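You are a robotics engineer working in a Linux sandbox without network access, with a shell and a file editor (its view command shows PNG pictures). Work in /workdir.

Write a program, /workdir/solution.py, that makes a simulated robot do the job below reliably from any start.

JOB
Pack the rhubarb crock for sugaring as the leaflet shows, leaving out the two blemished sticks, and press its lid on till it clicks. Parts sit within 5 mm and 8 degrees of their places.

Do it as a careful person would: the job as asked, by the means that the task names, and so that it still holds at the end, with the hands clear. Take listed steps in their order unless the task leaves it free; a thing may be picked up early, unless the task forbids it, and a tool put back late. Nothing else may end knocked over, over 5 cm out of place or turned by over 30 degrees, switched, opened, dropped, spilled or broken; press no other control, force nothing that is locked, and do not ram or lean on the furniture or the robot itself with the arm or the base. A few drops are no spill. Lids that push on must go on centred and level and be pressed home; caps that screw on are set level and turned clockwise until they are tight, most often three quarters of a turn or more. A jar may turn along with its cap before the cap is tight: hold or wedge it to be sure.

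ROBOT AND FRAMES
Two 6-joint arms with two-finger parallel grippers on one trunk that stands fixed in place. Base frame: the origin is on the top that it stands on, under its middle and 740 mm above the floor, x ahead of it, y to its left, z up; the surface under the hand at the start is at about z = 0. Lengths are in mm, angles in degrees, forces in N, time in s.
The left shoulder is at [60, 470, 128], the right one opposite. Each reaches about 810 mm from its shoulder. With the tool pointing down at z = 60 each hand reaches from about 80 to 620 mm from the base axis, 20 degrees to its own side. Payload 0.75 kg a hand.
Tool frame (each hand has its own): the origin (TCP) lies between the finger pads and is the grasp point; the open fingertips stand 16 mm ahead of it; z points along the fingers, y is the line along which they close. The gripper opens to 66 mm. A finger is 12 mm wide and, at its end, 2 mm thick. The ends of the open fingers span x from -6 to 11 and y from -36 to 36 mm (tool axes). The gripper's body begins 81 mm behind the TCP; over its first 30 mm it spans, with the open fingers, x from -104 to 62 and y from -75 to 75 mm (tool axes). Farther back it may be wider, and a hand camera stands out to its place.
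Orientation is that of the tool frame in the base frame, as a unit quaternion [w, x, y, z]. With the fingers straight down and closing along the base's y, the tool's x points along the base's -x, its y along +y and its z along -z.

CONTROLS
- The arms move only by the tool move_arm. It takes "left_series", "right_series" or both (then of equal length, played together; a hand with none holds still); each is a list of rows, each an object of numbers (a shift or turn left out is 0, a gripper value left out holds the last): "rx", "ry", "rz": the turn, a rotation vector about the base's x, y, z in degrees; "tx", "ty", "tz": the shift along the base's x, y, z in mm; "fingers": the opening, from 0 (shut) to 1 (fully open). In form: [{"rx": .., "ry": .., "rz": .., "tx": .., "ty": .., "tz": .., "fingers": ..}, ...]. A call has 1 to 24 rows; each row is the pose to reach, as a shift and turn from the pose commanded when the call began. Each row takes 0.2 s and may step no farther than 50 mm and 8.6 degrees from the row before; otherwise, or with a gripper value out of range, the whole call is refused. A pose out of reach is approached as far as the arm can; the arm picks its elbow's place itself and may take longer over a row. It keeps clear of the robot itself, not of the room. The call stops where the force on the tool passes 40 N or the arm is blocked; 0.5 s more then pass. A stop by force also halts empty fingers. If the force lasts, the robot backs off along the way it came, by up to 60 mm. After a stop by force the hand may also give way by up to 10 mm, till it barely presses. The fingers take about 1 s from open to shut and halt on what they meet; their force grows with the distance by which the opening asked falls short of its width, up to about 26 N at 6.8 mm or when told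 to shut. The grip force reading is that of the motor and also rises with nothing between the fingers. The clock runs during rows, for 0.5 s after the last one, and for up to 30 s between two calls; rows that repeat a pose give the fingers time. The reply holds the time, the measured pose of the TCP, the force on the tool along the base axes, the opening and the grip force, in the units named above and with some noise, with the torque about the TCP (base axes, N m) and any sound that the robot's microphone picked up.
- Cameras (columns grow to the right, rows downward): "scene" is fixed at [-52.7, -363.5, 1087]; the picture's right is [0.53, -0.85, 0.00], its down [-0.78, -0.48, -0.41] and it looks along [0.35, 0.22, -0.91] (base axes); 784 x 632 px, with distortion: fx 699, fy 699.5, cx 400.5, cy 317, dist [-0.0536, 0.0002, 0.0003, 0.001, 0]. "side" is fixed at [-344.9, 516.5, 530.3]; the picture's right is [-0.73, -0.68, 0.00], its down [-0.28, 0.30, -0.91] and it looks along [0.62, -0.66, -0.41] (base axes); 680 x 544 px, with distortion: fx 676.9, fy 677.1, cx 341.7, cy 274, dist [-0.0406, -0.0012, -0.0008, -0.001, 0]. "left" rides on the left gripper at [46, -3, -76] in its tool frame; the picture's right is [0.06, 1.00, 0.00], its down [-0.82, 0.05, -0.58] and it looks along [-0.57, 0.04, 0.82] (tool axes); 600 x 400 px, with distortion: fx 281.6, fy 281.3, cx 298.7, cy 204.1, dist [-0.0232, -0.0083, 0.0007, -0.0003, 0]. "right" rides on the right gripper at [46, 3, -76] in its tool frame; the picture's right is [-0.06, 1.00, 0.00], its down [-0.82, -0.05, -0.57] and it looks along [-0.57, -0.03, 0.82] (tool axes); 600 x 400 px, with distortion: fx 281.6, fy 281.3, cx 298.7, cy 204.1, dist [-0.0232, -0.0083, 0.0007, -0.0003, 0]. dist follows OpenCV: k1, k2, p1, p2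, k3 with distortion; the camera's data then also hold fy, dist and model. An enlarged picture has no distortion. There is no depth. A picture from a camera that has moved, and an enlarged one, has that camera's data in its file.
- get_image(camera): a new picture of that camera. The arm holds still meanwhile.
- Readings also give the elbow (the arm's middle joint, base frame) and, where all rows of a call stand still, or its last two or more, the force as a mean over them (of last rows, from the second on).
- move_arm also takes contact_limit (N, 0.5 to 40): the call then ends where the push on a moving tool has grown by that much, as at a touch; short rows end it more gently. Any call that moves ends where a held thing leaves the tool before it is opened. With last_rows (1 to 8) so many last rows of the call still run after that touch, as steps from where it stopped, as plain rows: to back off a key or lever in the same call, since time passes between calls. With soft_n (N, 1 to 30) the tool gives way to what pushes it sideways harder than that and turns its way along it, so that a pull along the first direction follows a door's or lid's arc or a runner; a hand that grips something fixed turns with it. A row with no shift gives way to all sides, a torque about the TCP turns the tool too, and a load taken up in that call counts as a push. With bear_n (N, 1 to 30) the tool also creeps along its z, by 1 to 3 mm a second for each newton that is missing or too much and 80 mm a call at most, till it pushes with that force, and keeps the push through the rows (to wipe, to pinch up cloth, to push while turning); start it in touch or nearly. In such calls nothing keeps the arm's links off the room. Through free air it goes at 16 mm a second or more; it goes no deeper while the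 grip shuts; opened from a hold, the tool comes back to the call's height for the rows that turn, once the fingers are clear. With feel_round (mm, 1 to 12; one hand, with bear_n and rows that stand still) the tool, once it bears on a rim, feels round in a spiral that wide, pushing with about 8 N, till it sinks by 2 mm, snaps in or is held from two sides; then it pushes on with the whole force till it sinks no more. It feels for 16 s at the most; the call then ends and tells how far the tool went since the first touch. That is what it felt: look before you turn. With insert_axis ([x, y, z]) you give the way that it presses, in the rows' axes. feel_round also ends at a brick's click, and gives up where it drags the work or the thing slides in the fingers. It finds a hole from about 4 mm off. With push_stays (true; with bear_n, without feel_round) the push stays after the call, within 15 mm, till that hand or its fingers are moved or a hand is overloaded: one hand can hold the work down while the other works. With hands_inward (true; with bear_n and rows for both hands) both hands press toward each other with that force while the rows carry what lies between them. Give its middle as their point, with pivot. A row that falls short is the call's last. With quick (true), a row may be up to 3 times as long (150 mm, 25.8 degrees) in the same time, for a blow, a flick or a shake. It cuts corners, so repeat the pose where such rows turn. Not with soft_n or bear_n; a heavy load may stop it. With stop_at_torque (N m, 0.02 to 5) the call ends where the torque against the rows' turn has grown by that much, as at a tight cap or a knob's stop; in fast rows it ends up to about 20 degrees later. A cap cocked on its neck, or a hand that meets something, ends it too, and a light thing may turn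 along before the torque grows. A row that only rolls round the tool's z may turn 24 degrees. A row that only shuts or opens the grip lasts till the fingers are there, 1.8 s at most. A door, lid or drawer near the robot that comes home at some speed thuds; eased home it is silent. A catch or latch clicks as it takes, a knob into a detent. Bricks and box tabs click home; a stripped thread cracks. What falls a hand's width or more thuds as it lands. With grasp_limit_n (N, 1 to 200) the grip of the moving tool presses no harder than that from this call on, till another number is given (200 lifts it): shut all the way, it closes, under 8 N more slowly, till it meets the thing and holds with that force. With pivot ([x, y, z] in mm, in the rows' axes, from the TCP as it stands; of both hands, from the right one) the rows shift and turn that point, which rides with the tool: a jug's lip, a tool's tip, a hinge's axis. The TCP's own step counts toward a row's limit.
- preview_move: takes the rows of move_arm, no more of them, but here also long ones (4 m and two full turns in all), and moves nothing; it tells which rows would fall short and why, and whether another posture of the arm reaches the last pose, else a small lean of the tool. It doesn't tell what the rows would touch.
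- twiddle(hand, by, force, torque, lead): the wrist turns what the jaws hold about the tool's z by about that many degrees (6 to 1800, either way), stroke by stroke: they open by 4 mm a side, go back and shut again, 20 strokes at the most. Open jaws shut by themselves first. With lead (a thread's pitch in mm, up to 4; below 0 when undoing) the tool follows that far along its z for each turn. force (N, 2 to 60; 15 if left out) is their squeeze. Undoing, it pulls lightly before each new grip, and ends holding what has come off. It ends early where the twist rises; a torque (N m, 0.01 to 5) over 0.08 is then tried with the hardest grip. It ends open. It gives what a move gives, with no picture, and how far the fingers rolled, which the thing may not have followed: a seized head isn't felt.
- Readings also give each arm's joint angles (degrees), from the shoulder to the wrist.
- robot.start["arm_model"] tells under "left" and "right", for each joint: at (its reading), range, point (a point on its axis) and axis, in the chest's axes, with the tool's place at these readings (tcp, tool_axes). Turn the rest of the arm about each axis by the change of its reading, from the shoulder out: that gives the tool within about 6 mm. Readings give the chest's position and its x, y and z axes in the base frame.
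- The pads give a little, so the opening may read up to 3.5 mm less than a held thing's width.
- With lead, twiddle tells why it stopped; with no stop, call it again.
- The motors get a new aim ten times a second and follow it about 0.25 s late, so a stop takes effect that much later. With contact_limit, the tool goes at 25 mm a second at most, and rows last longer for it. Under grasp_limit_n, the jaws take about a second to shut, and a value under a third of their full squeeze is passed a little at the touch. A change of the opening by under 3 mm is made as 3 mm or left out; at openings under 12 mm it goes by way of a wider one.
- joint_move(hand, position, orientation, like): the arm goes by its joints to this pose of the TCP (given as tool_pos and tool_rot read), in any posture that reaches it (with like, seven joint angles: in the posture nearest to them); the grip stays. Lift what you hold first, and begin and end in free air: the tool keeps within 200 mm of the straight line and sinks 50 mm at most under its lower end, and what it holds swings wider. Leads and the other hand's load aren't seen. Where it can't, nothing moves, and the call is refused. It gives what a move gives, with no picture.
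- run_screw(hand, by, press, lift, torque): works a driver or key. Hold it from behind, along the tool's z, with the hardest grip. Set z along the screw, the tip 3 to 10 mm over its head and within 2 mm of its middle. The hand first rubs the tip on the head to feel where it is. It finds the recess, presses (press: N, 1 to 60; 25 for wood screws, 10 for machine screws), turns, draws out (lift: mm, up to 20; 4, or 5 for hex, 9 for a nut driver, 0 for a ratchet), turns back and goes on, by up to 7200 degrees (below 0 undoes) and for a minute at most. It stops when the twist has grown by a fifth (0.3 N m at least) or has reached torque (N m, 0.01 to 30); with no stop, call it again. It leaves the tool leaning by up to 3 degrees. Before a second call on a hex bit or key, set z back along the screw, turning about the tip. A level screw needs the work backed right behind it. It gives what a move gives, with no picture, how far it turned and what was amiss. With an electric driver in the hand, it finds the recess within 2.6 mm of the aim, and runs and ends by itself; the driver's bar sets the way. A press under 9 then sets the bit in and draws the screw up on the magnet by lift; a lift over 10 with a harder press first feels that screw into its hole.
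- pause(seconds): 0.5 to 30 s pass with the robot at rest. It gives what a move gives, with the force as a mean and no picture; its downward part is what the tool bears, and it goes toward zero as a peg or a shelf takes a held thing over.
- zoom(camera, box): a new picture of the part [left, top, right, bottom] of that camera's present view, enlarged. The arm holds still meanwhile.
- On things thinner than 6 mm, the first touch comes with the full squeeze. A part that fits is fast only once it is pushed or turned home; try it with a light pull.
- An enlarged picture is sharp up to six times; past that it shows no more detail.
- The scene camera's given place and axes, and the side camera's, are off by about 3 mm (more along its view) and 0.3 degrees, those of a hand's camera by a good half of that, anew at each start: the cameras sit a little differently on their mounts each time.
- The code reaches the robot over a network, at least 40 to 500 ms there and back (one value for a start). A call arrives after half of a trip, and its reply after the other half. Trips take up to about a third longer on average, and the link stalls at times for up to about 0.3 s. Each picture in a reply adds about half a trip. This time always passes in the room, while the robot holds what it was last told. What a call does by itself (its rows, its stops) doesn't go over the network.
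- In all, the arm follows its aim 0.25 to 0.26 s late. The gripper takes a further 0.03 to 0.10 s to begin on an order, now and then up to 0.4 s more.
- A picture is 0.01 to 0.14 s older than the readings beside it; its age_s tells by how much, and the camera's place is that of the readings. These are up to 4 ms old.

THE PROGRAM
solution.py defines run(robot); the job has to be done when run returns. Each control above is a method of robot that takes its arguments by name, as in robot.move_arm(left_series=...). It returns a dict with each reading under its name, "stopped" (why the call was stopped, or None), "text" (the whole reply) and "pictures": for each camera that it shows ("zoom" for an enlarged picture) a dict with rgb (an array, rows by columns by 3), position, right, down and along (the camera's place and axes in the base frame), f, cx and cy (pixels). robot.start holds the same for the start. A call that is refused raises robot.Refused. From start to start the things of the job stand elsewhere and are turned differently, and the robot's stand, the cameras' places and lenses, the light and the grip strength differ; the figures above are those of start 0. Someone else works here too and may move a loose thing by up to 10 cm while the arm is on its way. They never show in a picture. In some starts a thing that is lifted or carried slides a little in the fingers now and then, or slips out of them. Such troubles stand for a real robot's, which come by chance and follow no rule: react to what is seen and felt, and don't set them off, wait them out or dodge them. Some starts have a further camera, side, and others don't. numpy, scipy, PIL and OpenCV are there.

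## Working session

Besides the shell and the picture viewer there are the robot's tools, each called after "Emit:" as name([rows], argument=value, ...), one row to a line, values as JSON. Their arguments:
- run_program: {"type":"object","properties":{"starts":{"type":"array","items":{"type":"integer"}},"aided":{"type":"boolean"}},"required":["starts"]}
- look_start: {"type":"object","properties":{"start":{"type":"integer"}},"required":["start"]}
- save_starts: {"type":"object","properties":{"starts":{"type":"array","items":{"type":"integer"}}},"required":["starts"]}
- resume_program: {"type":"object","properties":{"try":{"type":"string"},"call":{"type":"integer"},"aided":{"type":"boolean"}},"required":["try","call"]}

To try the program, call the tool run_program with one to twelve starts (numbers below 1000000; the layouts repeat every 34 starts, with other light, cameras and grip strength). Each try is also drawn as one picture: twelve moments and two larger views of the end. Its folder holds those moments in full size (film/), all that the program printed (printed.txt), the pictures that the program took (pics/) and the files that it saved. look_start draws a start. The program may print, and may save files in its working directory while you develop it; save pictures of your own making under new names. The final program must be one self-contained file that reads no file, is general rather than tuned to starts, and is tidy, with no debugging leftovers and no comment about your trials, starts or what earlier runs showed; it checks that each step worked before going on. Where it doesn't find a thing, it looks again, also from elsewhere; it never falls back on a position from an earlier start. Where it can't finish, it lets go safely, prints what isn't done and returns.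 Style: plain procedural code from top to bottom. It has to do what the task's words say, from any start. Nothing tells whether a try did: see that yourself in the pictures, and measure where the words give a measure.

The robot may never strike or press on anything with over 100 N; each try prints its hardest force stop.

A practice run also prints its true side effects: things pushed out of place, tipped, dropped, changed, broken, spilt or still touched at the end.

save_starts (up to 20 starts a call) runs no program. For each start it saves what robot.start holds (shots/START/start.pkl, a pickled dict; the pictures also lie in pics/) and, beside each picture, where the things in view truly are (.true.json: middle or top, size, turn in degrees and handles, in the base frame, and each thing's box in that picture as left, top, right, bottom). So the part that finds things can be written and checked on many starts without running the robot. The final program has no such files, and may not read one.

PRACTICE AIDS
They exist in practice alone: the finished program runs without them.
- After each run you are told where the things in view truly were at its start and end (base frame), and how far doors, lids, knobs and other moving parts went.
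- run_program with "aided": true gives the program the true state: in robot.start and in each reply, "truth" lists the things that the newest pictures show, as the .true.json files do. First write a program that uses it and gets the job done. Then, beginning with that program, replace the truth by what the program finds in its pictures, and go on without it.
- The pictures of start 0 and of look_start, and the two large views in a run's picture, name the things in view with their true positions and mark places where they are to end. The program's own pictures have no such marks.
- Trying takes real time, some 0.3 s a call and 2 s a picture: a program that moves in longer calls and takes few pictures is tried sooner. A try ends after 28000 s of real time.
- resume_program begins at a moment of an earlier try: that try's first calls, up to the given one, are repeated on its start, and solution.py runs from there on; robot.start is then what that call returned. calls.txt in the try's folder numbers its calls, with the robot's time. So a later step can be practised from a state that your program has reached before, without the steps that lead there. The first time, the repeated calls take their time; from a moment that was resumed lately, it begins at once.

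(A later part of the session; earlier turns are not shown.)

View /workdir/runs/022_start3092/film.png

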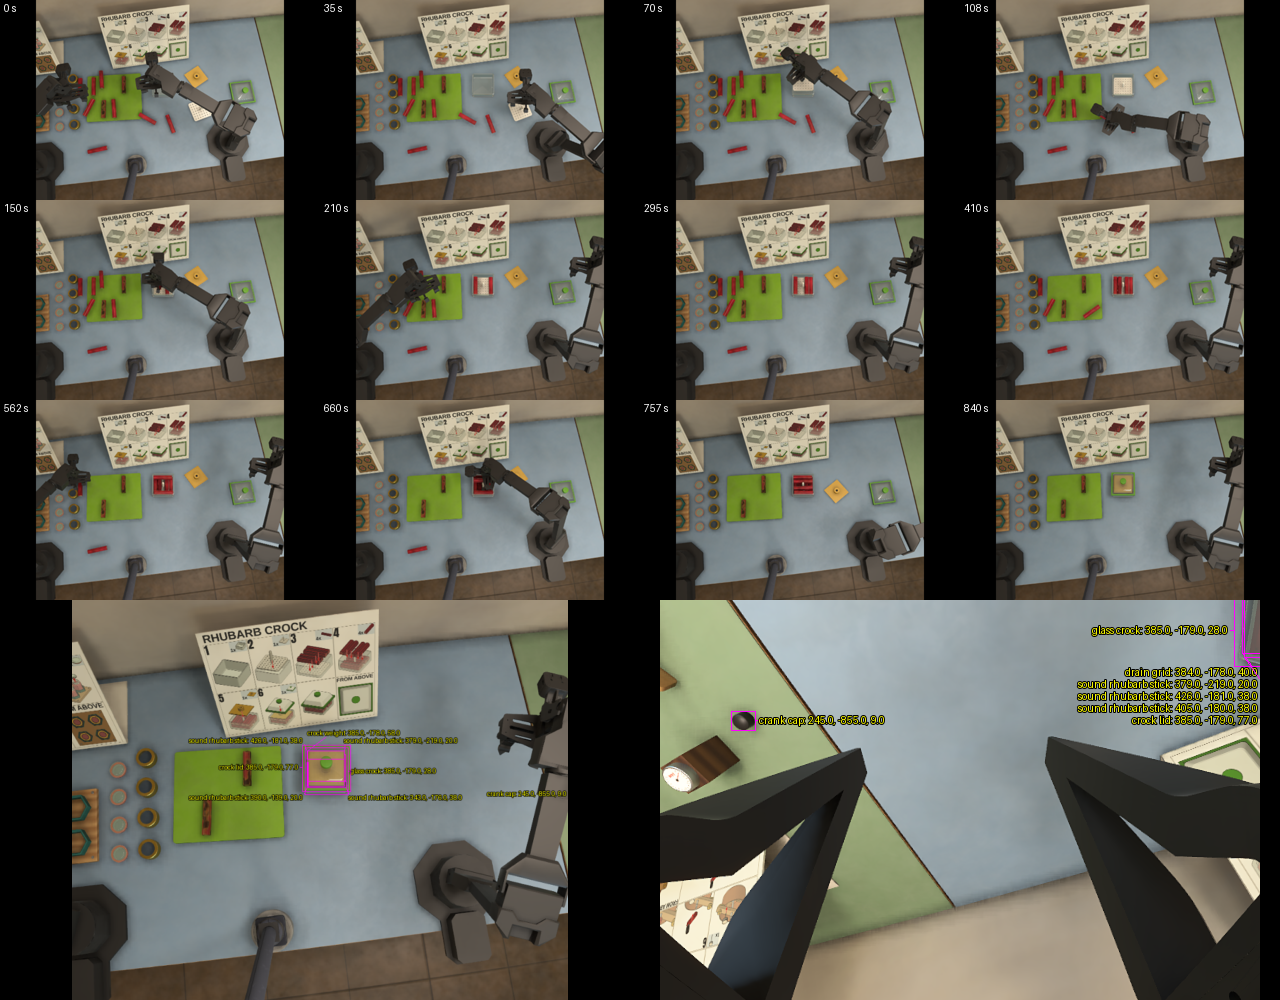

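View /workdir/start0/pics/000_scene.png

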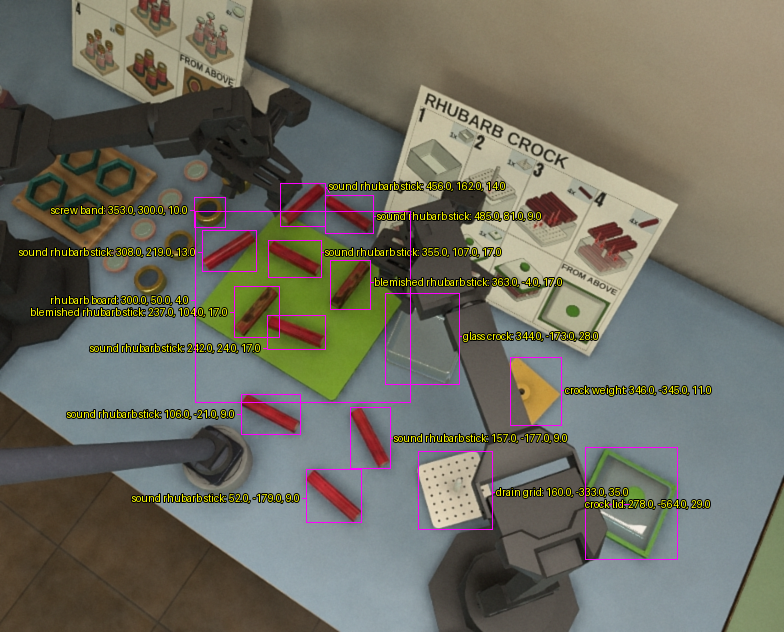

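Emit:
run_program(starts=[4084,4108,4099,4091,4093,4097,4103,4110,4081,4094], aided=false)

```text
start 4084: the program ran to its end; ended at 836 s after 593 calls; force stops 0; side effects: none; picture: runs/023_start4084/film.png
truly, at the start (base frame, mm): glass crock middle [281.0, -167.0, 28.0], turned -91.0 degrees; drain grid middle [134.0, -214.0, 35.0], turned 112.0 degrees; sound rhubarb stick middle [142.0, 236.0, 13.0], turned -154.0 degrees; sound rhubarb stick middle [397.0, 249.0, 17.0], turned 50.0 degrees; sound rhubarb stick middle [205.0, 66.0, 17.0], turned -70.0 degrees; sound rhubarb stick middle [259.0, 204.0, 17.0], turned -18.0 degrees; sound rhubarb stick middle [104.0, 6.0, 9.0], turned 104.0 degrees; sound rhubarb stick middle [268.0, 285.0, 9.0], turned 172.0 degrees; sound rhubarb stick middle [398.0, 133.0, 17.0], turned -42.0 degrees; sound rhubarb stick middle [373.0, -54.0, 15.0], turned 170.0 degrees; crock weight middle [333.0, -328.0, 11.0], turned -6.0 degrees; crock lid middle [359.0, -513.0, 29.0], turned -31.0 degrees; rhubarb board middle [300.0, 100.0, 4.0], turned -90.0 degrees; blemished rhubarb stick middle [237.0, 154.0, 17.0], turned -2.0 degrees; blemished rhubarb stick middle [363.0, 46.0, 17.0], turned -1.0 degrees; rhubarb crock leaflet middle [571.0, -130.0, 133.0], turned -91.0 degrees
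truly, at the end (base frame, mm): glass crock middle [281.0, -167.0, 28.0], turned -91.0 degrees; drain grid middle [281.0, -167.0, 40.0], turned 89.0 degrees; sound rhubarb stick middle [239.0, -166.0, 38.0], turned -91.0 degrees; sound rhubarb stick middle [296.0, -169.0, 38.0], turned 86.0 degrees; sound rhubarb stick middle [280.0, -209.0, 20.0], turned 179.0 degrees; sound rhubarb stick middle [320.0, -168.0, 38.0], turned 89.0 degrees; sound rhubarb stick middle [279.0, -186.0, 20.0], turned 0.0 degrees; sound rhubarb stick middle [262.0, -167.0, 38.0], turned -92.0 degrees; sound rhubarb stick middle [280.0, -149.0, 20.0], turned -1.0 degrees; sound rhubarb stick middle [282.0, -128.0, 20.0], turned 179.0 degrees; crock weight middle [281.0, -168.0, 57.0], turned -1.0 degrees; crock lid middle [281.0, -167.0, 77.0], turned -1.0 degrees; glass jar lid middle [337.0, 430.0, 8.0], turned -90.0 degrees; glass jar lid middle [261.0, 430.0, 8.0], turned -90.0 degrees; glass jar lid middle [413.0, 430.0, 8.0], turned -90.0 degrees; glass jar lid middle [185.0, 430.0, 8.0], turned -90.0 degrees
The crock is packed and its lid has clicked.

start 4108: the program ran to its end; ended at 826 s after 546 calls; force stops 0; side effects: none; picture: runs/023_start4108/film.png
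truly, at the start (base frame, mm): glass crock middle [288.0, -193.0, 28.0], turned -92.0 degrees; drain grid middle [182.0, -348.0, 35.0], turned -33.0 degrees; sound rhubarb stick middle [104.0, 147.0, 14.0], turned -152.0 degrees; sound rhubarb stick middle [150.0, -206.0, 9.0], turned -166.0 degrees; sound rhubarb stick middle [224.0, 32.0, 17.0], turned 119.0 degrees; sound rhubarb stick middle [371.0, -35.0, 17.0], turned 177.0 degrees; sound rhubarb stick middle [261.0, -123.0, 11.0], turned 5.0 degrees; sound rhubarb stick middle [125.0, 13.0, 14.0], turned -6.0 degrees; sound rhubarb stick middle [392.0, -175.0, 9.0], turned 79.0 degrees; sound rhubarb stick middle [350.0, 216.0, 17.0], turned -152.0 degrees; crock weight middle [359.0, -343.0, 11.0], turned -108.0 degrees; crock lid middle [341.0, -558.0, 29.0], turned 110.0 degrees; blemished rhubarb stick middle [348.0, 19.0, 17.0], turned 9.0 degrees; rhubarb board middle [277.0, 61.0, 4.0], turned -80.0 degrees; blemished rhubarb stick middle [206.0, 104.0, 17.0], turned 7.0 degrees; screw band middle [270.0, 300.0, 10.0], turned -90.0 degrees
truly, at the end (base frame, mm): glass crock middle [288.0, -194.0, 28.0], turned -91.0 degrees; drain grid middle [288.0, -193.0, 40.0], turned -1.0 degrees; sound rhubarb stick middle [330.0, -192.0, 38.0], turned -91.0 degrees; sound rhubarb stick middle [290.0, -152.0, 20.0], turned 179.0 degrees; sound rhubarb stick middle [286.0, -211.0, 20.0], turned 0.0 degrees; sound rhubarb stick middle [306.0, -194.0, 38.0], turned -93.0 degrees; sound rhubarb stick middle [270.0, -192.0, 38.0], turned -92.0 degrees; sound rhubarb stick middle [288.0, -175.0, 20.0], turned 179.0 degrees; sound rhubarb stick middle [287.0, -234.0, 20.0], turned 179.0 degrees; sound rhubarb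 stick middle [246.0, -193.0, 38.0], turned -91.0 degrees; crock weight middle [287.0, -193.0, 58.0], turned -91.0 degrees; crock lid middle [288.0, -194.0, 77.0], turned 179.0 degrees; glass jar lid middle [337.0, 380.0, 8.0], turned -90.0 degrees; glass jar lid middle [261.0, 380.0, 8.0], turned -90.0 degrees; jar closing leaflet middle [584.0, 565.0, 133.0], turned -90.0 degrees; glass jar lid middle [413.0, 380.0, 8.0], turned -90.0 degrees
Trouble: the stick does not lie in the hand as it should.
Trouble: the stick does not lie in the hand as it should.
The crock is packed and its lid has clicked.

start 4099: the program ran to its end; ended at 908 s after 568 calls; force stops 0; side effects: none; picture: runs/023_start4099/film.png
truly, at the start (base frame, mm): glass crock middle [351.0, -175.0, 28.0], turned -92.0 degrees; drain grid middle [278.0, -347.0, 35.0], turned -77.0 degrees; sound rhubarb stick middle [503.0, 72.0, 14.0], turned 176.0 degrees; sound rhubarb stick middle [397.0, 75.0, 17.0], turned -53.0 degrees; sound rhubarb stick middle [184.0, -152.0, 9.0], turned 91.0 degrees; sound rhubarb stick middle [73.0, -9.0, 9.0], turned -95.0 degrees; sound rhubarb stick middle [393.0, 228.0, 9.0], turned 171.0 degrees; sound rhubarb stick middle [461.0, -179.0, 9.0], turned 72.0 degrees; sound rhubarb stick middle [109.0, 178.0, 9.0], turned 161.0 degrees; sound rhubarb stick middle [413.0, -58.0, 17.0], turned -3.0 degrees; crock weight middle [452.0, -348.0, 11.0], turned 96.0 degrees; crock lid middle [352.0, -582.0, 29.0], turned 170.0 degrees; blemished rhubarb stick middle [287.0, 104.0, 17.0], turned -2.0 degrees; rhubarb board middle [350.0, 50.0, 4.0], turned -90.0 degrees; blemished rhubarb stick middle [413.0, -4.0, 17.0], turned -1.0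 degrees; screw band middle [320.0, 300.0, 10.0], turned -90.0 degrees
truly, at the end (base frame, mm): glass crock middle [352.0, -174.0, 28.0], turned -92.0 degrees; drain grid middle [352.0, -174.0, 40.0], turned -91.0 degrees; sound rhubarb stick middle [392.0, -175.0, 38.0], turned 88.0 degrees; sound rhubarb stick middle [352.0, -156.0, 20.0], turned 178.0 degrees; sound rhubarb stick middle [351.0, -191.0, 20.0], turned 0.0 degrees; sound rhubarb stick middle [310.0, -173.0, 38.0], turned -92.0 degrees; sound rhubarb stick middle [369.0, -176.0, 38.0], turned 91.0 degrees; sound rhubarb stick middle [351.0, -216.0, 20.0], turned 178.0 degrees; sound rhubarb stick middle [335.0, -175.0, 38.0], turned 87.0 degrees; sound rhubarb stick middle [354.0, -134.0, 20.0], turned -2.0 degrees; crock weight middle [351.0, -174.0, 58.0], turned 89.0 degrees; crock lid middle [352.0, -174.0, 77.0], turned -92.0 degrees; filled jam jar middle [250.0, 710.0, 37.0], turned -82.0 degrees; filled jam jar middle [265.0, 810.0, 37.0], turned -104.0 degrees; filled jam jar middle [360.0, 710.0, 37.0], turned -69.0 degrees; crank cap middle [245.0, -855.0, 9.0], turned -90.0 degrees
Trouble: the lid is not where it was.
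The crock is packed and its lid has clicked.

start 4091: the program ran to its end; ended at 815 s after 607 calls; force stops 0; side effects: none; picture: runs/023_start4091/film.png
truly, at the start (base frame, mm): glass crock middle [359.0, -49.0, 28.0], turned -89.0 degrees; drain grid middle [426.0, -423.0, 35.0], turned 104.0 degrees; sound rhubarb stick middle [478.0, 371.0, 9.0], turned 162.0 degrees; sound rhubarb stick middle [109.0, 131.0, 9.0], turned -75.0 degrees; sound rhubarb stick middle [224.0, -94.0, 9.0], turned -168.0 degrees; sound rhubarb stick middle [218.0, -7.0, 9.0], turned 175.0 degrees; sound rhubarb stick middle [244.0, 122.0, 17.0], turned 118.0 degrees; sound rhubarb stick middle [395.0, 20.0, 9.0], turned 180.0 degrees; sound rhubarb stick middle [159.0, 260.0, 9.0], turned 179.0 degrees; sound rhubarb stick middle [418.0, -157.0, 9.0], turned -152.0 degrees; crock weight middle [465.0, -262.0, 11.0], turned -171.0 degrees; crock lid middle [197.0, -292.0, 29.0], turned -21.0 degrees; rhubarb board middle [350.0, 200.0, 4.0], turned -90.0 degrees; blemished rhubarb stick middle [413.0, 146.0, 17.0], turned -1.0 degrees; blemished rhubarb stick middle [287.0, 254.0, 17.0], turned -2.0 degrees; rhubarb crock leaflet middle [626.0, 36.0, 133.0], turned -91.0 degrees
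truly, at the end (base frame, mm): glass crock middle [359.0, -49.0, 28.0], turned -89.0 degrees; drain grid middle [362.0, -49.0, 40.0], turned -179.0 degrees; sound rhubarb stick middle [343.0, -51.0, 38.0], turned -90.0 degrees; sound rhubarb stick middle [359.0, -31.0, 20.0], turned -180.0 degrees; sound rhubarb stick middle [359.0, -7.0, 20.0], turned -179.0 degrees; sound rhubarb stick middle [361.0, -68.0, 20.0], turned -180.0 degrees; sound rhubarb stick middle [318.0, -49.0, 38.0], turned -88.0 degrees; sound rhubarb stick middle [400.0, -49.0, 38.0], turned 91.0 degrees; sound rhubarb stick middle [378.0, -50.0, 38.0], turned -89.0 degrees; sound rhubarb stick middle [361.0, -90.0, 20.0], turned -179.0 degrees; crock weight middle [362.0, -49.0, 58.0], turned -179.0 degrees; crock lid middle [359.0, -49.0, 77.0], turned 1.0 degrees; filled jam jar middle [250.0, 860.0, 37.0], turned -82.0 degrees; jam thermometer middle [265.0, -785.0, 41.0], turned -90.0 degrees; crank cap middle [245.0, -705.0, 9.0], turned -90.0 degrees; thermometer holder middle [265.0, -785.0, 33.0], turned -90.0 degrees
Trouble: the fingers missed the lid.
The crock is packed and its lid has clicked.

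start 4093: the program ran to its end; ended at 826 s after 549 calls; force stops 0; side effects: none; picture: runs/023_start4093/film.png
truly, at the start (base frame, mm): glass crock middle [352.0, -139.0, 28.0], turned -14.0 degrees; drain grid middle [199.0, -169.0, 35.0], turned -2.0 degrees; sound rhubarb stick middle [275.0, 246.0, 17.0], turned 105.0 degrees; sound rhubarb stick middle [460.0, -134.0, 9.0], turned -91.0 degrees; sound rhubarb stick middle [192.0, 231.0, 9.0], turned 93.0 degrees; sound rhubarb stick middle [285.0, 57.0, 17.0], turned 107.0 degrees; sound rhubarb stick middle [153.0, 81.0, 9.0], turned -75.0 degrees; sound rhubarb stick middle [500.0, 98.0, 9.0], turned -105.0 degrees; sound rhubarb stick middle [414.0, 272.0, 13.0], turned 152.0 degrees; sound rhubarb stick middle [413.0, -8.0, 17.0], turned -3.0 degrees; crock weight middle [367.0, -321.0, 11.0], turned -138.0 degrees; crock lid middle [245.0, -527.0, 29.0], turned 145.0 degrees; blemished rhubarb stick middle [413.0, 46.0, 17.0], turned -1.0 degrees; rhubarb board middle [350.0, 100.0, 4.0], turned -90.0 degrees; blemished rhubarb stick middle [287.0, 154.0, 17.0], turned -2.0 degrees; rhubarb crock leaflet middle [634.0, -115.0, 133.0], turned -90.0 degrees
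truly, at the end (base frame, mm): glass crock middle [353.0, -139.0, 28.0], turned -14.0 degrees; drain grid middle [352.0, -140.0, 40.0], turned -14.0 degrees; sound rhubarb stick middle [312.0, -129.0, 38.0], turned 76.0 degrees; sound rhubarb stick middle [343.0, -180.0, 20.0], turned 166.0 degrees; sound rhubarb stick middle [371.0, -144.0, 38.0], turned -105.0 degrees; sound rhubarb stick middle [348.0, -156.0, 20.0], turned -12.0 degrees; sound rhubarb stick middle [356.0, -122.0, 20.0], turned 165.0 degrees; sound rhubarb stick middle [394.0, -148.0, 38.0], turned -104.0 degrees; sound rhubarb stick middle [334.0, -137.0, 38.0], turned 78.0 degrees; sound rhubarb stick middle [362.0, -98.0, 20.0], turned -14.0 degrees; crock weight middle [352.0, -141.0, 58.0], turned -104.0 degrees; crock lid middle [353.0, -139.0, 77.0], turned 166.0 degrees; glass jar lid middle [311.0, 430.0, 8.0], turned -90.0 degrees; glass jar lid middle [235.0, 430.0, 8.0], turned -90.0 degrees; glass jar lid middle [387.0, 430.0, 8.0], turned -90.0 degrees; glass jar lid middle [463.0, 430.0, 8.0], turned -90.0 degrees
The crock is packed and its lid has clicked.

start 4097: the program ran to its end; ended at 969 s after 601 calls; force stops 0; side effects: none; picture: runs/023_start4097/film.png
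truly, at the start (base frame, mm): glass crock middle [314.0, -159.0, 28.0], turned 176.0 degrees; drain grid middle [133.0, -226.0, 35.0], turned -85.0 degrees; sound rhubarb stick middle [234.0, 251.0, 16.0], turned 112.0 degrees; sound rhubarb stick middle [196.0, 91.0, 16.0], turned 176.0 degrees; sound rhubarb stick middle [269.0, 48.0, 17.0], turned -1.0 degrees; sound rhubarb stick middle [171.0, -28.0, 9.0], turned 84.0 degrees; sound rhubarb stick middle [455.0, -157.0, 9.0], turned -151.0 degrees; sound rhubarb stick middle [378.0, 123.0, 17.0], turned 138.0 degrees; sound rhubarb stick middle [392.0, 284.0, 9.0], turned -179.0 degrees; sound rhubarb stick middle [347.0, -57.0, 14.0], turned -163.0 degrees; crock weight middle [387.0, -330.0, 11.0], turned -61.0 degrees; crock lid middle [296.0, -512.0, 29.0], turned 179.0 degrees; blemished rhubarb stick middle [395.0, 52.0, 17.0], turned 1.0 degrees; rhubarb board middle [331.0, 104.0, 4.0], turned -88.0 degrees; blemished rhubarb stick middle [266.0, 156.0, 17.0], turned -1.0 degrees; rhubarb crock leaflet middle [634.0, -115.0, 133.0], turned -90.0 degrees
truly, at the end (base frame, mm): glass crock middle [314.0, -159.0, 28.0], turned 175.0 degrees; drain grid middle [313.0, -158.0, 40.0], turned -95.0 degrees; sound rhubarb stick middle [272.0, -155.0, 38.0], turned -94.0 degrees; sound rhubarb stick middle [313.0, -177.0, 20.0], turned 174.0 degrees; sound rhubarb stick middle [316.0, -117.0, 20.0], turned 175.0 degrees; sound rhubarb stick middle [295.0, -157.0, 38.0], turned -97.0 degrees; sound rhubarb stick middle [311.0, -201.0, 20.0], turned 175.0 degrees; sound rhubarb stick middle [356.0, -161.0, 38.0], turned -95.0 degrees; sound rhubarb stick middle [331.0, -158.0, 38.0], turned -96.0 degrees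; sound rhubarb stick middle [315.0, -140.0, 20.0], turned 174.0 degrees; crock weight middle [313.0, -159.0, 58.0], turned -5.0 degrees; crock lid middle [314.0, -159.0, 77.0], turned -95.0 degrees; glass jar lid middle [311.0, 430.0, 8.0], turned -90.0 degrees; glass jar lid middle [235.0, 430.0, 8.0], turned -90.0 degrees; glass jar lid middle [387.0, 430.0, 8.0], turned -90.0 degrees; screw band middle [320.0, 350.0, 10.0], turned -90.0 degrees
The crock is packed and its lid has clicked.

start 4103: the program ran to its end; ended at 873 s after 559 calls; force stops 0; side effects: none; picture: runs/023_start4103/film.png
truly, at the start (base frame, mm): glass crock middle [156.0, -140.0, 28.0], turned -105.0 degrees; drain grid middle [206.0, -334.0, 35.0], turned -73.0 degrees; sound rhubarb stick middle [237.0, 208.0, 17.0], turned 3.0 degrees; sound rhubarb stick middle [132.0, 53.0, 13.0], turned 10.0 degrees; sound rhubarb stick middle [173.0, -9.0, 17.0], turned -164.0 degrees; sound rhubarb stick middle [348.0, -93.0, 9.0], turned -21.0 degrees; sound rhubarb stick middle [226.0, 288.0, 9.0], turned 12.0 degrees; sound rhubarb stick middle [456.0, 222.0, 9.0], turned -92.0 degrees; sound rhubarb stick middle [336.0, 96.0, 17.0], turned 12.0 degrees; sound rhubarb stick middle [406.0, -342.0, 9.0], turned 20.0 degrees; crock weight middle [377.0, -221.0, 11.0], turned 96.0 degrees; crock lid middle [358.0, -499.0, 29.0], turned 39.0 degrees; blemished rhubarb stick middle [363.0, 46.0, 17.0], turned -1.0 degrees; rhubarb board middle [300.0, 100.0, 4.0], turned -90.0 degrees; blemished rhubarb stick middle [237.0, 154.0, 17.0], turned -2.0 degrees; rhubarb crock leaflet middle [584.0, -115.0, 133.0], turned -90.0 degrees
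truly, at the end (base frame, mm): glass crock middle [156.0, -140.0, 28.0], turned -105.0 degrees; drain grid middle [157.0, -140.0, 40.0], turned -105.0 degrees; sound rhubarb stick middle [115.0, -131.0, 38.0], turned 75.0 degrees; sound rhubarb stick middle [166.0, -101.0, 20.0], turned 165.0 degrees; sound rhubarb stick middle [147.0, -181.0, 20.0], turned -15.0 degrees; sound rhubarb stick middle [152.0, -157.0, 20.0], turned -14.0 degrees; sound rhubarb stick middle [172.0, -145.0, 38.0], turned 76.0 degrees; sound rhubarb stick middle [137.0, -136.0, 38.0], turned -105.0 degrees; sound rhubarb stick middle [194.0, -149.0, 38.0], turned -105.0 degrees; sound rhubarb stick middle [161.0, -122.0, 20.0], turned -15.0 degrees; crock weight middle [157.0, -140.0, 58.0], turned 75.0 degrees; crock lid middle [156.0, -140.0, 77.0], turned 75.0 degrees; glass jar lid middle [337.0, 430.0, 8.0], turned -90.0 degrees; glass jar lid middle [261.0, 430.0, 8.0], turned -90.0 degrees; filled jam jar middle [310.0, 760.0, 37.0], turned -69.0 degrees; glass jar lid middle [413.0, 430.0, 8.0], turned -90.0 degrees
The crock is packed and its lid has clicked.

start 4110: the program ran to its end; ended at 716 s after 560 calls; force stops 0; side effects: none; picture: runs/023_start4110/film.png
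truly, at the start (base frame, mm): glass crock middle [173.0, -265.0, 28.0], turned -175.0 degrees; drain grid middle [242.0, -435.0, 35.0], turned -112.0 degrees; sound rhubarb stick middle [142.0, 155.0, 9.0], turned 95.0 degrees; sound rhubarb stick middle [475.0, 212.0, 9.0], turned -164.0 degrees; sound rhubarb stick middle [329.0, -202.0, 9.0], turned 27.0 degrees; sound rhubarb stick middle [270.0, -87.0, 17.0], turned -165.0 degrees; sound rhubarb stick middle [432.0, 19.0, 17.0], turned -155.0 degrees; sound rhubarb stick middle [436.0, 71.0, 17.0], turned 8.0 degrees; sound rhubarb stick middle [116.0, -67.0, 9.0], turned -51.0 degrees; sound rhubarb stick middle [375.0, -315.0, 9.0], turned 167.0 degrees; crock weight middle [474.0, -420.0, 11.0], turned -91.0 degrees; crock lid middle [271.0, -602.0, 29.0], turned -51.0 degrees; blemished rhubarb stick middle [311.0, 61.0, 17.0], turned 3.0 degrees; rhubarb board middle [378.0, 12.0, 4.0], turned -85.0 degrees; blemished rhubarb stick middle [446.0, -36.0, 17.0], turned 4.0 degrees; screw band middle [320.0, 250.0, 10.0], turned -90.0 degrees
truly, at the end (base frame, mm): glass crock middle [173.0, -265.0, 28.0], turned -175.0 degrees; drain grid middle [173.0, -264.0, 40.0], turned -84.0 degrees; sound rhubarb stick middle [132.0, -269.0, 38.0], turned 95.0 degrees; sound rhubarb stick middle [153.0, -268.0, 38.0], turned 95.0 degrees; sound rhubarb stick middle [177.0, -307.0, 20.0], turned 5.0 degrees; sound rhubarb stick middle [170.0, -226.0, 20.0], turned -175.0 degrees; sound rhubarb stick middle [214.0, -260.0, 38.0], turned -85.0 degrees; sound rhubarb stick middle [190.0, -264.0, 38.0], turned -86.0 degrees; sound rhubarb stick middle [174.0, -282.0, 20.0], turned -176.0 degrees; sound rhubarb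 stick middle [172.0, -249.0, 20.0], turned -175.0 degrees; crock weight middle [173.0, -264.0, 58.0], turned -85.0 degrees; crock lid middle [173.0, -265.0, 77.0], turned 5.0 degrees; glass jar lid middle [311.0, 330.0, 8.0], turned -90.0 degrees; glass jar lid middle [235.0, 330.0, 8.0], turned -90.0 degrees; glass jar lid middle [387.0, 330.0, 8.0], turned -90.0 degrees; jar closing leaflet middle [634.0, 515.0, 133.0], turned -90.0 degrees
The crock is packed and its lid has clicked.

start 4081: the program ran to its end; ended at 911 s after 613 calls; force stops 0; side effects: none; picture: runs/023_start4081/film.png
truly, at the start (base frame, mm): glass crock middle [296.0, -185.0, 28.0], turned 87.0 degrees; drain grid middle [103.0, -171.0, 35.0], turned -14.0 degrees; sound rhubarb stick middle [163.0, -34.0, 13.0], turned 92.0 degrees; sound rhubarb stick middle [124.0, 155.0, 9.0], turned -61.0 degrees; sound rhubarb stick middle [348.0, 98.0, 17.0], turned -177.0 degrees; sound rhubarb stick middle [266.0, -24.0, 17.0], turned -80.0 degrees; sound rhubarb stick middle [306.0, 233.0, 9.0], turned 157.0 degrees; sound rhubarb stick middle [433.0, 213.0, 13.0], turned 10.0 degrees; sound rhubarb stick middle [471.0, 97.0, 13.0], turned 9.0 degrees; sound rhubarb stick middle [454.0, -20.0, 9.0], turned 92.0 degrees; crock weight middle [281.0, -346.0, 11.0], turned 147.0 degrees; crock lid middle [342.0, -529.0, 29.0], turned 12.0 degrees; blemished rhubarb stick middle [237.0, 104.0, 17.0], turned -2.0 degrees; rhubarb board middle [300.0, 50.0, 4.0], turned -90.0 degrees; blemished rhubarb stick middle [363.0, -4.0, 17.0], turned -1.0 degrees; screw band middle [353.0, 300.0, 10.0], turned -90.0 degrees
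truly, at the end (base frame, mm): glass crock middle [296.0, -185.0, 28.0], turned 87.0 degrees; drain grid middle [297.0, -183.0, 40.0], turned -93.0 degrees; sound rhubarb stick middle [298.0, -145.0, 20.0], turned -2.0 degrees; sound rhubarb stick middle [254.0, -182.0, 38.0], turned -93.0 degrees; sound rhubarb stick middle [297.0, -166.0, 20.0], turned -2.0 degrees; sound rhubarb stick middle [293.0, -227.0, 20.0], turned 177.0 degrees; sound rhubarb stick middle [314.0, -188.0, 38.0], turned 86.0 degrees; sound rhubarb stick middle [279.0, -185.0, 38.0], turned 90.0 degrees; sound rhubarb stick middle [336.0, -185.0, 38.0], turned -93.0 degrees; sound rhubarb stick middle [294.0, -202.0, 20.0], turned 0.0 degrees; crock weight middle [297.0, -184.0, 58.0], turned 177.0 degrees; crock lid middle [296.0, -185.0, 77.0], turned 87.0 degrees; glass jar lid middle [261.0, 380.0, 8.0], turned -90.0 degrees; glass jar lid middle [337.0, 380.0, 8.0], turned -90.0 degrees; jar closing leaflet middle [584.0, 565.0, 133.0], turned -90.0 degrees; glass jar lid middle [185.0, 380.0, 8.0], turned -90.0 degrees
The crock is packed and its lid has clicked.

start 4094: the program ran to its end; ended at 1032 s after 630 calls; force stops 0; side effects: none; picture: runs/023_start4094/film.png
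truly, at the start (base frame, mm): glass crock middle [348.0, -32.0, 28.0], turned -90.0 degrees; drain grid middle [176.0, -97.0, 35.0], turned -126.0 degrees; sound rhubarb stick middle [327.0, 151.0, 17.0], turned -112.0 degrees; sound rhubarb stick middle [168.0, 13.0, 9.0], turned -170.0 degrees; sound rhubarb stick middle [231.0, 158.0, 14.0], turned -173.0 degrees; sound rhubarb stick middle [472.0, -51.0, 9.0], turned 1.0 degrees; sound rhubarb stick middle [488.0, 389.0, 9.0], turned 1.0 degrees; sound rhubarb stick middle [475.0, 303.0, 17.0], turned -99.0 degrees; sound rhubarb stick middle [321.0, 351.0, 17.0], turned 121.0 degrees; sound rhubarb stick middle [444.0, 73.0, 17.0], turned 166.0 degrees; crock weight middle [366.0, -217.0, 11.0], turned -81.0 degrees; crock lid middle [161.0, -308.0, 29.0], turned 179.0 degrees; blemished rhubarb stick middle [327.0, 265.0, 17.0], turned -5.0 degrees; rhubarb board middle [387.0, 207.0, 4.0], turned -93.0 degrees; blemished rhubarb stick middle [447.0, 150.0, 17.0], turned -4.0 degrees; screw band middle [403.0, 450.0, 10.0], turned -90.0 degrees
truly, at the end (base frame, mm): glass crock middle [350.0, -29.0, 28.0], turned -90.0 degrees; drain grid middle [351.0, -28.0, 40.0], turned -180.0 degrees; sound rhubarb stick middle [349.0, -10.0, 20.0], turned 0.0 degrees; sound rhubarb stick middle [350.0, 13.0, 20.0], turned 180.0 degrees; sound rhubarb stick middle [392.0, -25.0, 38.0], turned -90.0 degrees; sound rhubarb stick middle [350.0, -71.0, 20.0], turned 0.0 degrees; sound rhubarb stick middle [332.0, -30.0, 38.0], turned 91.0 degrees; sound rhubarb stick middle [308.0, -28.0, 38.0], turned 90.0 degrees; sound rhubarb stick middle [369.0, -29.0, 38.0], turned -92.0 degrees; sound rhubarb stick middle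 [350.0, -46.0, 20.0], turned 179.0 degrees; crock weight middle [350.0, -28.0, 58.0], turned -90.0 degrees; crock lid middle [350.0, -29.0, 77.0], turned -180.0 degrees; glass jar lid middle [311.0, 530.0, 8.0], turned -90.0 degrees; glass jar lid middle [235.0, 530.0, 8.0], turned -90.0 degrees; glass jar lid middle [387.0, 530.0, 8.0], turned -90.0 degrees; screw band middle [320.0, 450.0, 10.0], turned -90.0 degrees
Trouble: a stick slid in the fingers.
The crock is packed and its lid has clicked.
```

```bash
cd /workdir && md5sum solution.py && ls runs | tail -12 && cat runs/023_start4091/printed.txt && wc -l solution.py
```

```text
e5e1e92ceb37c00abd7cb3e4348aa219  solution.py
022_start3092
022_start3093
023_start4081
023_start4084
023_start4091
023_start4093
023_start4094
023_start4097
023_start4099
023_start4103
023_start4108
023_start4110
Trouble: the fingers missed the lid.
The crock is packed and its lid has clicked.
1722 solution.py
```

View /workdir/runs/023_start4091/film.png

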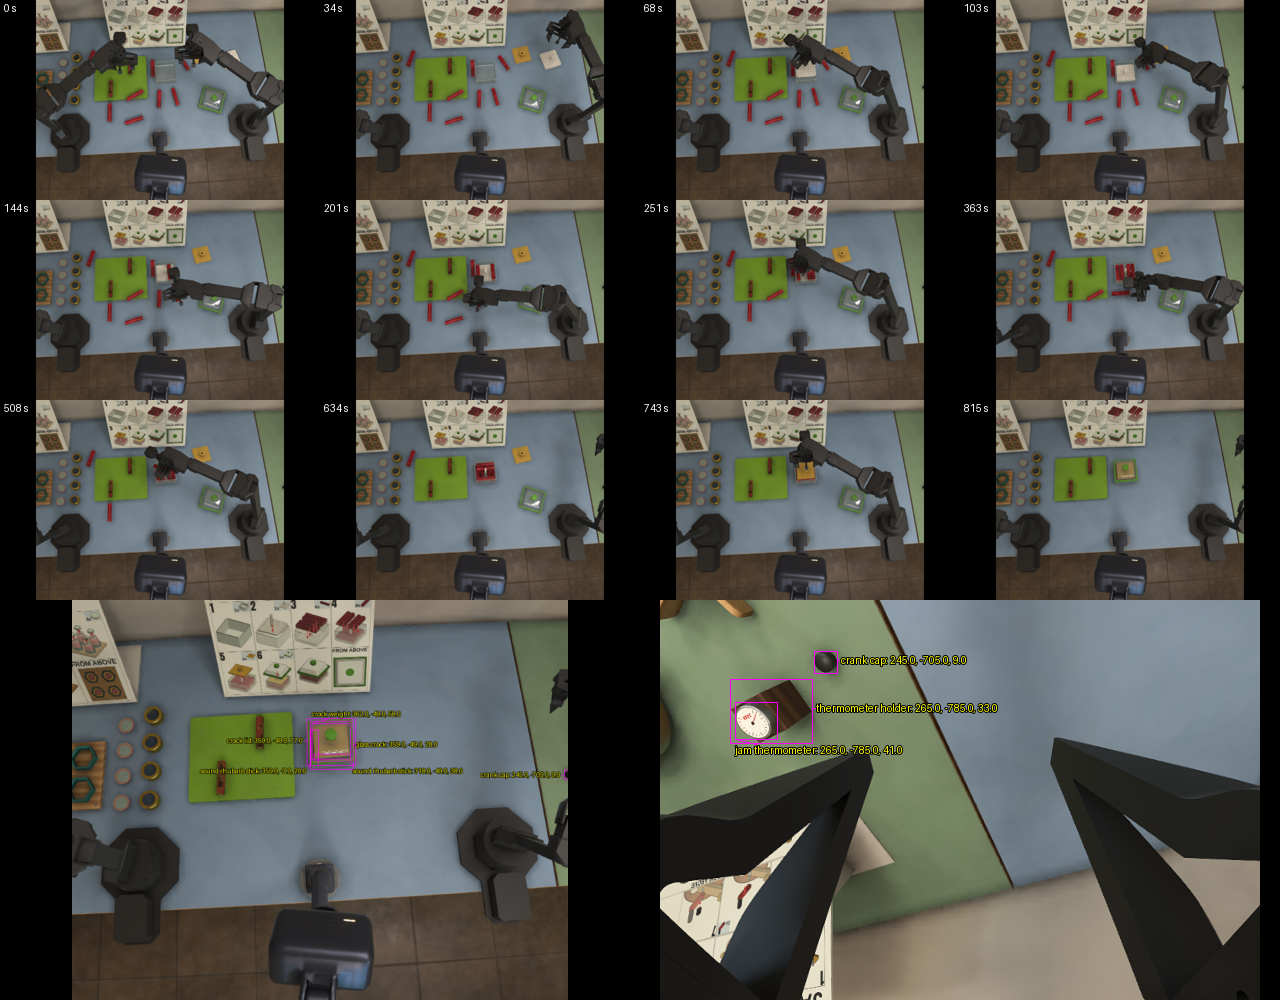

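```bash
cd /workdir && ls runs/023_start4091 && tail -70 runs/023_start4091/calls.txt | cut -c1-220 && ls runs/023_start4091/pics | grep png | tail -24; sed -n 1,60p tmp/meas.py
```

```text
calls.txt
film
film.png
pics
printed.txt
solution.py
538 728.6 s move_arm
539 729.4 s move_arm
540 730.1 s move_arm
541 730.2 s zoom
542 731.1 s move_arm
543 731.8 s move_arm
544 732.6 s move_arm
545 733.4 s move_arm
546 734.1 s move_arm
547 734.9 s move_arm
548 735.7 s move_arm
549 736.5 s move_arm
550 737.7 s move_arm
551 739.1 s move_arm
552 741.5 s move_arm
553 741.6 s zoom
554 743.0 s move_arm
555 743.0 s zoom
556 746.2 s move_arm
557 746.2 s zoom
558 747.7 s move_arm
559 748.6 s move_arm
560 748.7 s zoom
561 749.8 s move_arm
562 750.5 s move_arm
563 751.3 s move_arm
564 752.1 s move_arm
565 752.9 s move_arm
566 754.1 s move_arm
567 755.4 s move_arm
568 757.2 s move_arm
569 760.0 s move_arm
570 764.6 s move_arm
571 764.6 s get_image
572 774.5 s move_arm
573 777.6 s move_arm
574 777.7 s zoom
575 780.9 s move_arm
576 780.9 s zoom
577 782.4 s move_arm
578 782.4 s zoom
579 783.5 s move_arm
580 784.2 s move_arm
581 785.0 s move_arm
582 785.8 s move_arm
583 786.6 s move_arm
584 787.4 s move_arm
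585 788.6 s move_arm
586 790.4 s move_arm
587 790.5 s zoom
588 793.5 s move_arm
589 793.6 s zoom
590 795.6 s move_arm
591 796.4 s move_arm
592 797.3 s move_arm
593 798.0 s move_arm
594 798.8 s move_arm
595 798.9 s zoom
596 799.7 s move_arm
597 800.5 s move_arm
598 801.2 s move_arm
599 802.0 s move_arm
600 803.0 s move_arm
601 804.0 s move_arm
602 804.9 s move_arm
603 805.7 s move_arm
604 807.1 s move_arm
605 809.7 s move_arm
606 809.7 s get_image
607 815.2 s move_arm
538_zoom.png
542_zoom.png
551_zoom.png
555_zoom.png
556_zoom.png
571_zoom.png
573_zoom.png
575_zoom.png
577_zoom.png
585_zoom.png
587_zoom.png
592_zoom.png
604_zoom.png
607_zoom.png
609_zoom.png
612_zoom.png
623_scene.png
626_zoom.png
628_zoom.png
630_zoom.png
639_zoom.png
641_zoom.png
647_zoom.png
659_right.png
import numpy as np
# per start: crock, grid, 8 sticks, weight, lid as x y z turn
R={3078:"281 -165 28 -17;281 -165 40 163;265 -160 38 -109;269 -203 20 162;319 -176 38 72;294 -126 20 -17;297 -172 38 74;242 -151 38 73;275 -181 20 -16;286 -148 20 162;281 -165 58 -17;281 -165 77 -107",
3080:"341 -136 28 -85;341 -136 40 95;340 -119 20 -176;343 -155 20 6;339 -94 20 5;360 -135 38 97;301 -143 38 95;383 -133 38 -85;324 -138 38 -86;345 -177 20 5;341 -137 58 5;341 -136 77 -175",
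3081:"343 -201 28 -90;344 -201 40 180;359 -203 38 84;343 -159 20 0;385 -201 38 -90;341 -184 20 177;327 -200 38 -91;301 -202 38 90;342 -220 20 178;342 -243 20 0;344 -201 57 180;343 -201 77 -90",
3082:"328 -246 28 -95;327 -246 40 85;343 -247 38 87;328 -227 20 175;332 -204 20 175;325 -263 20 174;309 -243 38 -96;286 -243 38 85;369 -248 38 85;322 -287 20 175;328 -245 58 -5;328 -246 77 175",
3084:"277 -70 28 105;278 -69 40 -165;237 -81 38 105;317 -59 38 -74;273 -53 20 15;260 -76 38 107;294 -67 38 107;266 -31 20 15;287 -111 20 15;282 -88 20 -165;278 -69 58 15;277 -70 77 105",
3085:"316 -156 28 -109;316 -155 40 -109;332 -160 38 72;300 -194 20 -19;277 -142 38 71;309 -172 20 159;298 -149 38 -111;354 -167 38 -109;320 -137 20 -17;331 -117 20 161;316 -156 58 -109;316 -156 77 161",
3086:"195 -201 28 66;195 -200 40 -24;158 -184 38 -115;234 -216 38 -114;213 -163 20 -24;176 -238 20 -24;179 -193 38 -114;188 -218 20 155;212 -209 38 66;203 -184 20 -23;195 -201 58 -25;195 -201 77 156",
3087:"199 -237 28 95;198 -238 40 5;240 -232 38 -84;200 -256 20 6;197 -197 20 -175;203 -279 20 -175;157 -243 38 95;216 -237 38 97;181 -238 38 -85;199 -219 20 -175;198 -237 57 5;199 -237 77 -175",
3089:"317 -112 28 -93;318 -112 40 177;315 -130 20 176;276 -109 38 -93;319 -93 20 176;316 -152 20 -3;298 -111 38 -93;335 -113 38 89;359 -111 38 87;320 -70 20 177;318 -112 58 -4;317 -112 77 -93",
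3091:"341 -203 28 -91;341 -203 40 -91;358 -204 38 90;342 -162 20 179;341 -186 20 178;381 -203 38 -91;323 -204 38 91;342 -223 20 -1;299 -205 38 89;342 -245 20 179;341 -203 58 -91;341 -203 77 89",
3093:"345 -195 28 -90;346 -194 40 91;331 -196 38 -94;386 -192 38 90;345 -175 20 1;303 -196 38 -90;364 -194 38 -90;344 -236 20 0;345 -211 20 -1;345 -154 20 1;346 -194 58 -90;345 -195 77 90",
3092:"385 -179 28 -97;384 -178 40 -97;368 -177 38 85;383 -197 20 173;390 -139 20 173;379 -219 20 173;426 -181 38 -97;388 -160 20 172;405 -180 38 -97;343 -176 38 83;385 -178 58 83;385 -179 77 -97"}
wrap=lambda a,p:(a+p/2)%p-p/2
for s,t in R.items():
    P=np.array([r.split() for r in t.split(';')],float); c=P[0]; E=[]; A=[]; lanes=set()
    for i,p in enumerate(P[1:],1):
        a=wrap(p[3]-c[3],90); A.append(abs(a))
        if i in(1,10,11): E.append(np.linalg.norm(p[:3]-(*c[:2],{1:40,10:58,11:77}[i]))); continue
        k=round(wrap(p[3]-c[3]-a,180)/90)%2; th=np.radians(c[3]+90*k); d=p[:2]-c[:2]
        al,la=d@(np.cos(th),np.sin(th)),d@(-np.sin(th),np.cos(th)); y=min((-39.7,-17.2,17.2,39.7),key=lambda y:abs(y-la)); z=min((20,38),key=lambda z:abs(z-p[2]))
        E.append(np.linalg.norm([al,la-y,p[2]-z])); lanes.add((k,y,z))
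    print(s,'worst %.1f mm %.0f deg'%(max(E),max(A)),'lanes',len(lanes),'crossed',len({(k,z) for k,y,z in lanes})==2==len({k for k,y,z in lanes}))
```

```bash
cd /workdir && grep -n "fingers missed" -B28 -A10 solution.py | head -120; grep -n "open(\|pickle\|truth\|imwrite\|\.save(" solution.py
```

```text
1214-
1215-def holds(arm, part):
1216-    return -7 < width(arm) - GRIPS[part.kind][1] < 4 and W.reply[arm.name + '_grasp_force'] > 5
1217-
1218-
1219-def check_load(arm):
1220-    """Measures how the part lies in the hand. A stick that feels narrow is gripped on its side."""
1221-    part, tool = arm.load, tool_pose(arm)
1222-    if not holds(arm, part):
1223-        raise Trouble(f'the {part.kind} slipped out of the fingers')
1224-    view = look_at(arm, part)
1225-    if part.kind == 'stick':
1226-        for other in W.parts:
1227-            if other is not part and other.kind in ('stick', 'blemished', 'crock', 'weight'):
1228-                hide(view, carry(other.pose, part_points(other.kind)))
1229-        part.roll = 90 if width(arm) < STICK_HEIGHT - 0.5 else 180 * (part.roll == 180)
1230-        fit = fit_stick([view], tool @ part.held, {part.roll, wrap(-part.roll)}, np.array([5, 1, 1.2, 8, 3, 2]), 8)
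1231-    else:
1232-        fit = fit_part([view], part.kind, tool @ part.held, np.array([4, 4, 3, 3, 3, 6]), 8)
1233-    if fit.share < 0.4:
1234-        raise Trouble(f'the {part.kind} does not lie in the hand as it should')
1235-    part.held = inverse(tool) @ fit.pose
1236-
1237-
1238-def close_on(arm, part):
1239-    """Shuts the fingers on a part, which they centre, and a stick also square to themselves."""
1240-    set_fingers(arm, 0)
1241-    if not holds(arm, part):
1242:        raise Trouble(f'the fingers missed the {part.kind}')
1243-    held = HAND @ inverse(tool_pose(arm)) @ part.pose
1244-    if part.kind == 'stick':
1245-        way = held[:3, 0] * np.sign(held[0, 0])
1246-        held = shift(*held[:3, 3]) @ turn(y=-np.degrees(np.arctan2(way[2], way[0])))
1247-    held[1, 3] = 0
1248-    arm.load, part.held = part, inverse(HAND) @ held
1249-
1250-
1251-def let_go(arm, opening):
1252-    """Opens the fingers, and notes where the load stays."""
```

```bash
cd /workdir && python3 -c "
from PIL import Image, ImageDraw
import glob
n=['604_zoom','607_zoom','609_zoom','612_zoom','623_scene','626_zoom','628_zoom','630_zoom','639_zoom','641_zoom','647_zoom','592_zoom']
S=Image.new('RGB',(1600,960))
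for i,k in enumerate(n):
    im=Image.open(f'runs/023_start4091/pics/{k}.png').convert('RGB'); im.thumbnail((400,320)); d=ImageDraw.Draw(im); d.text((4,4),k,fill=(255,255,0)); S.paste(im,(400*(i%4),320*(i//4)))
S.save('tmp/lid4091.png')
"
```

```text
(no output)
```

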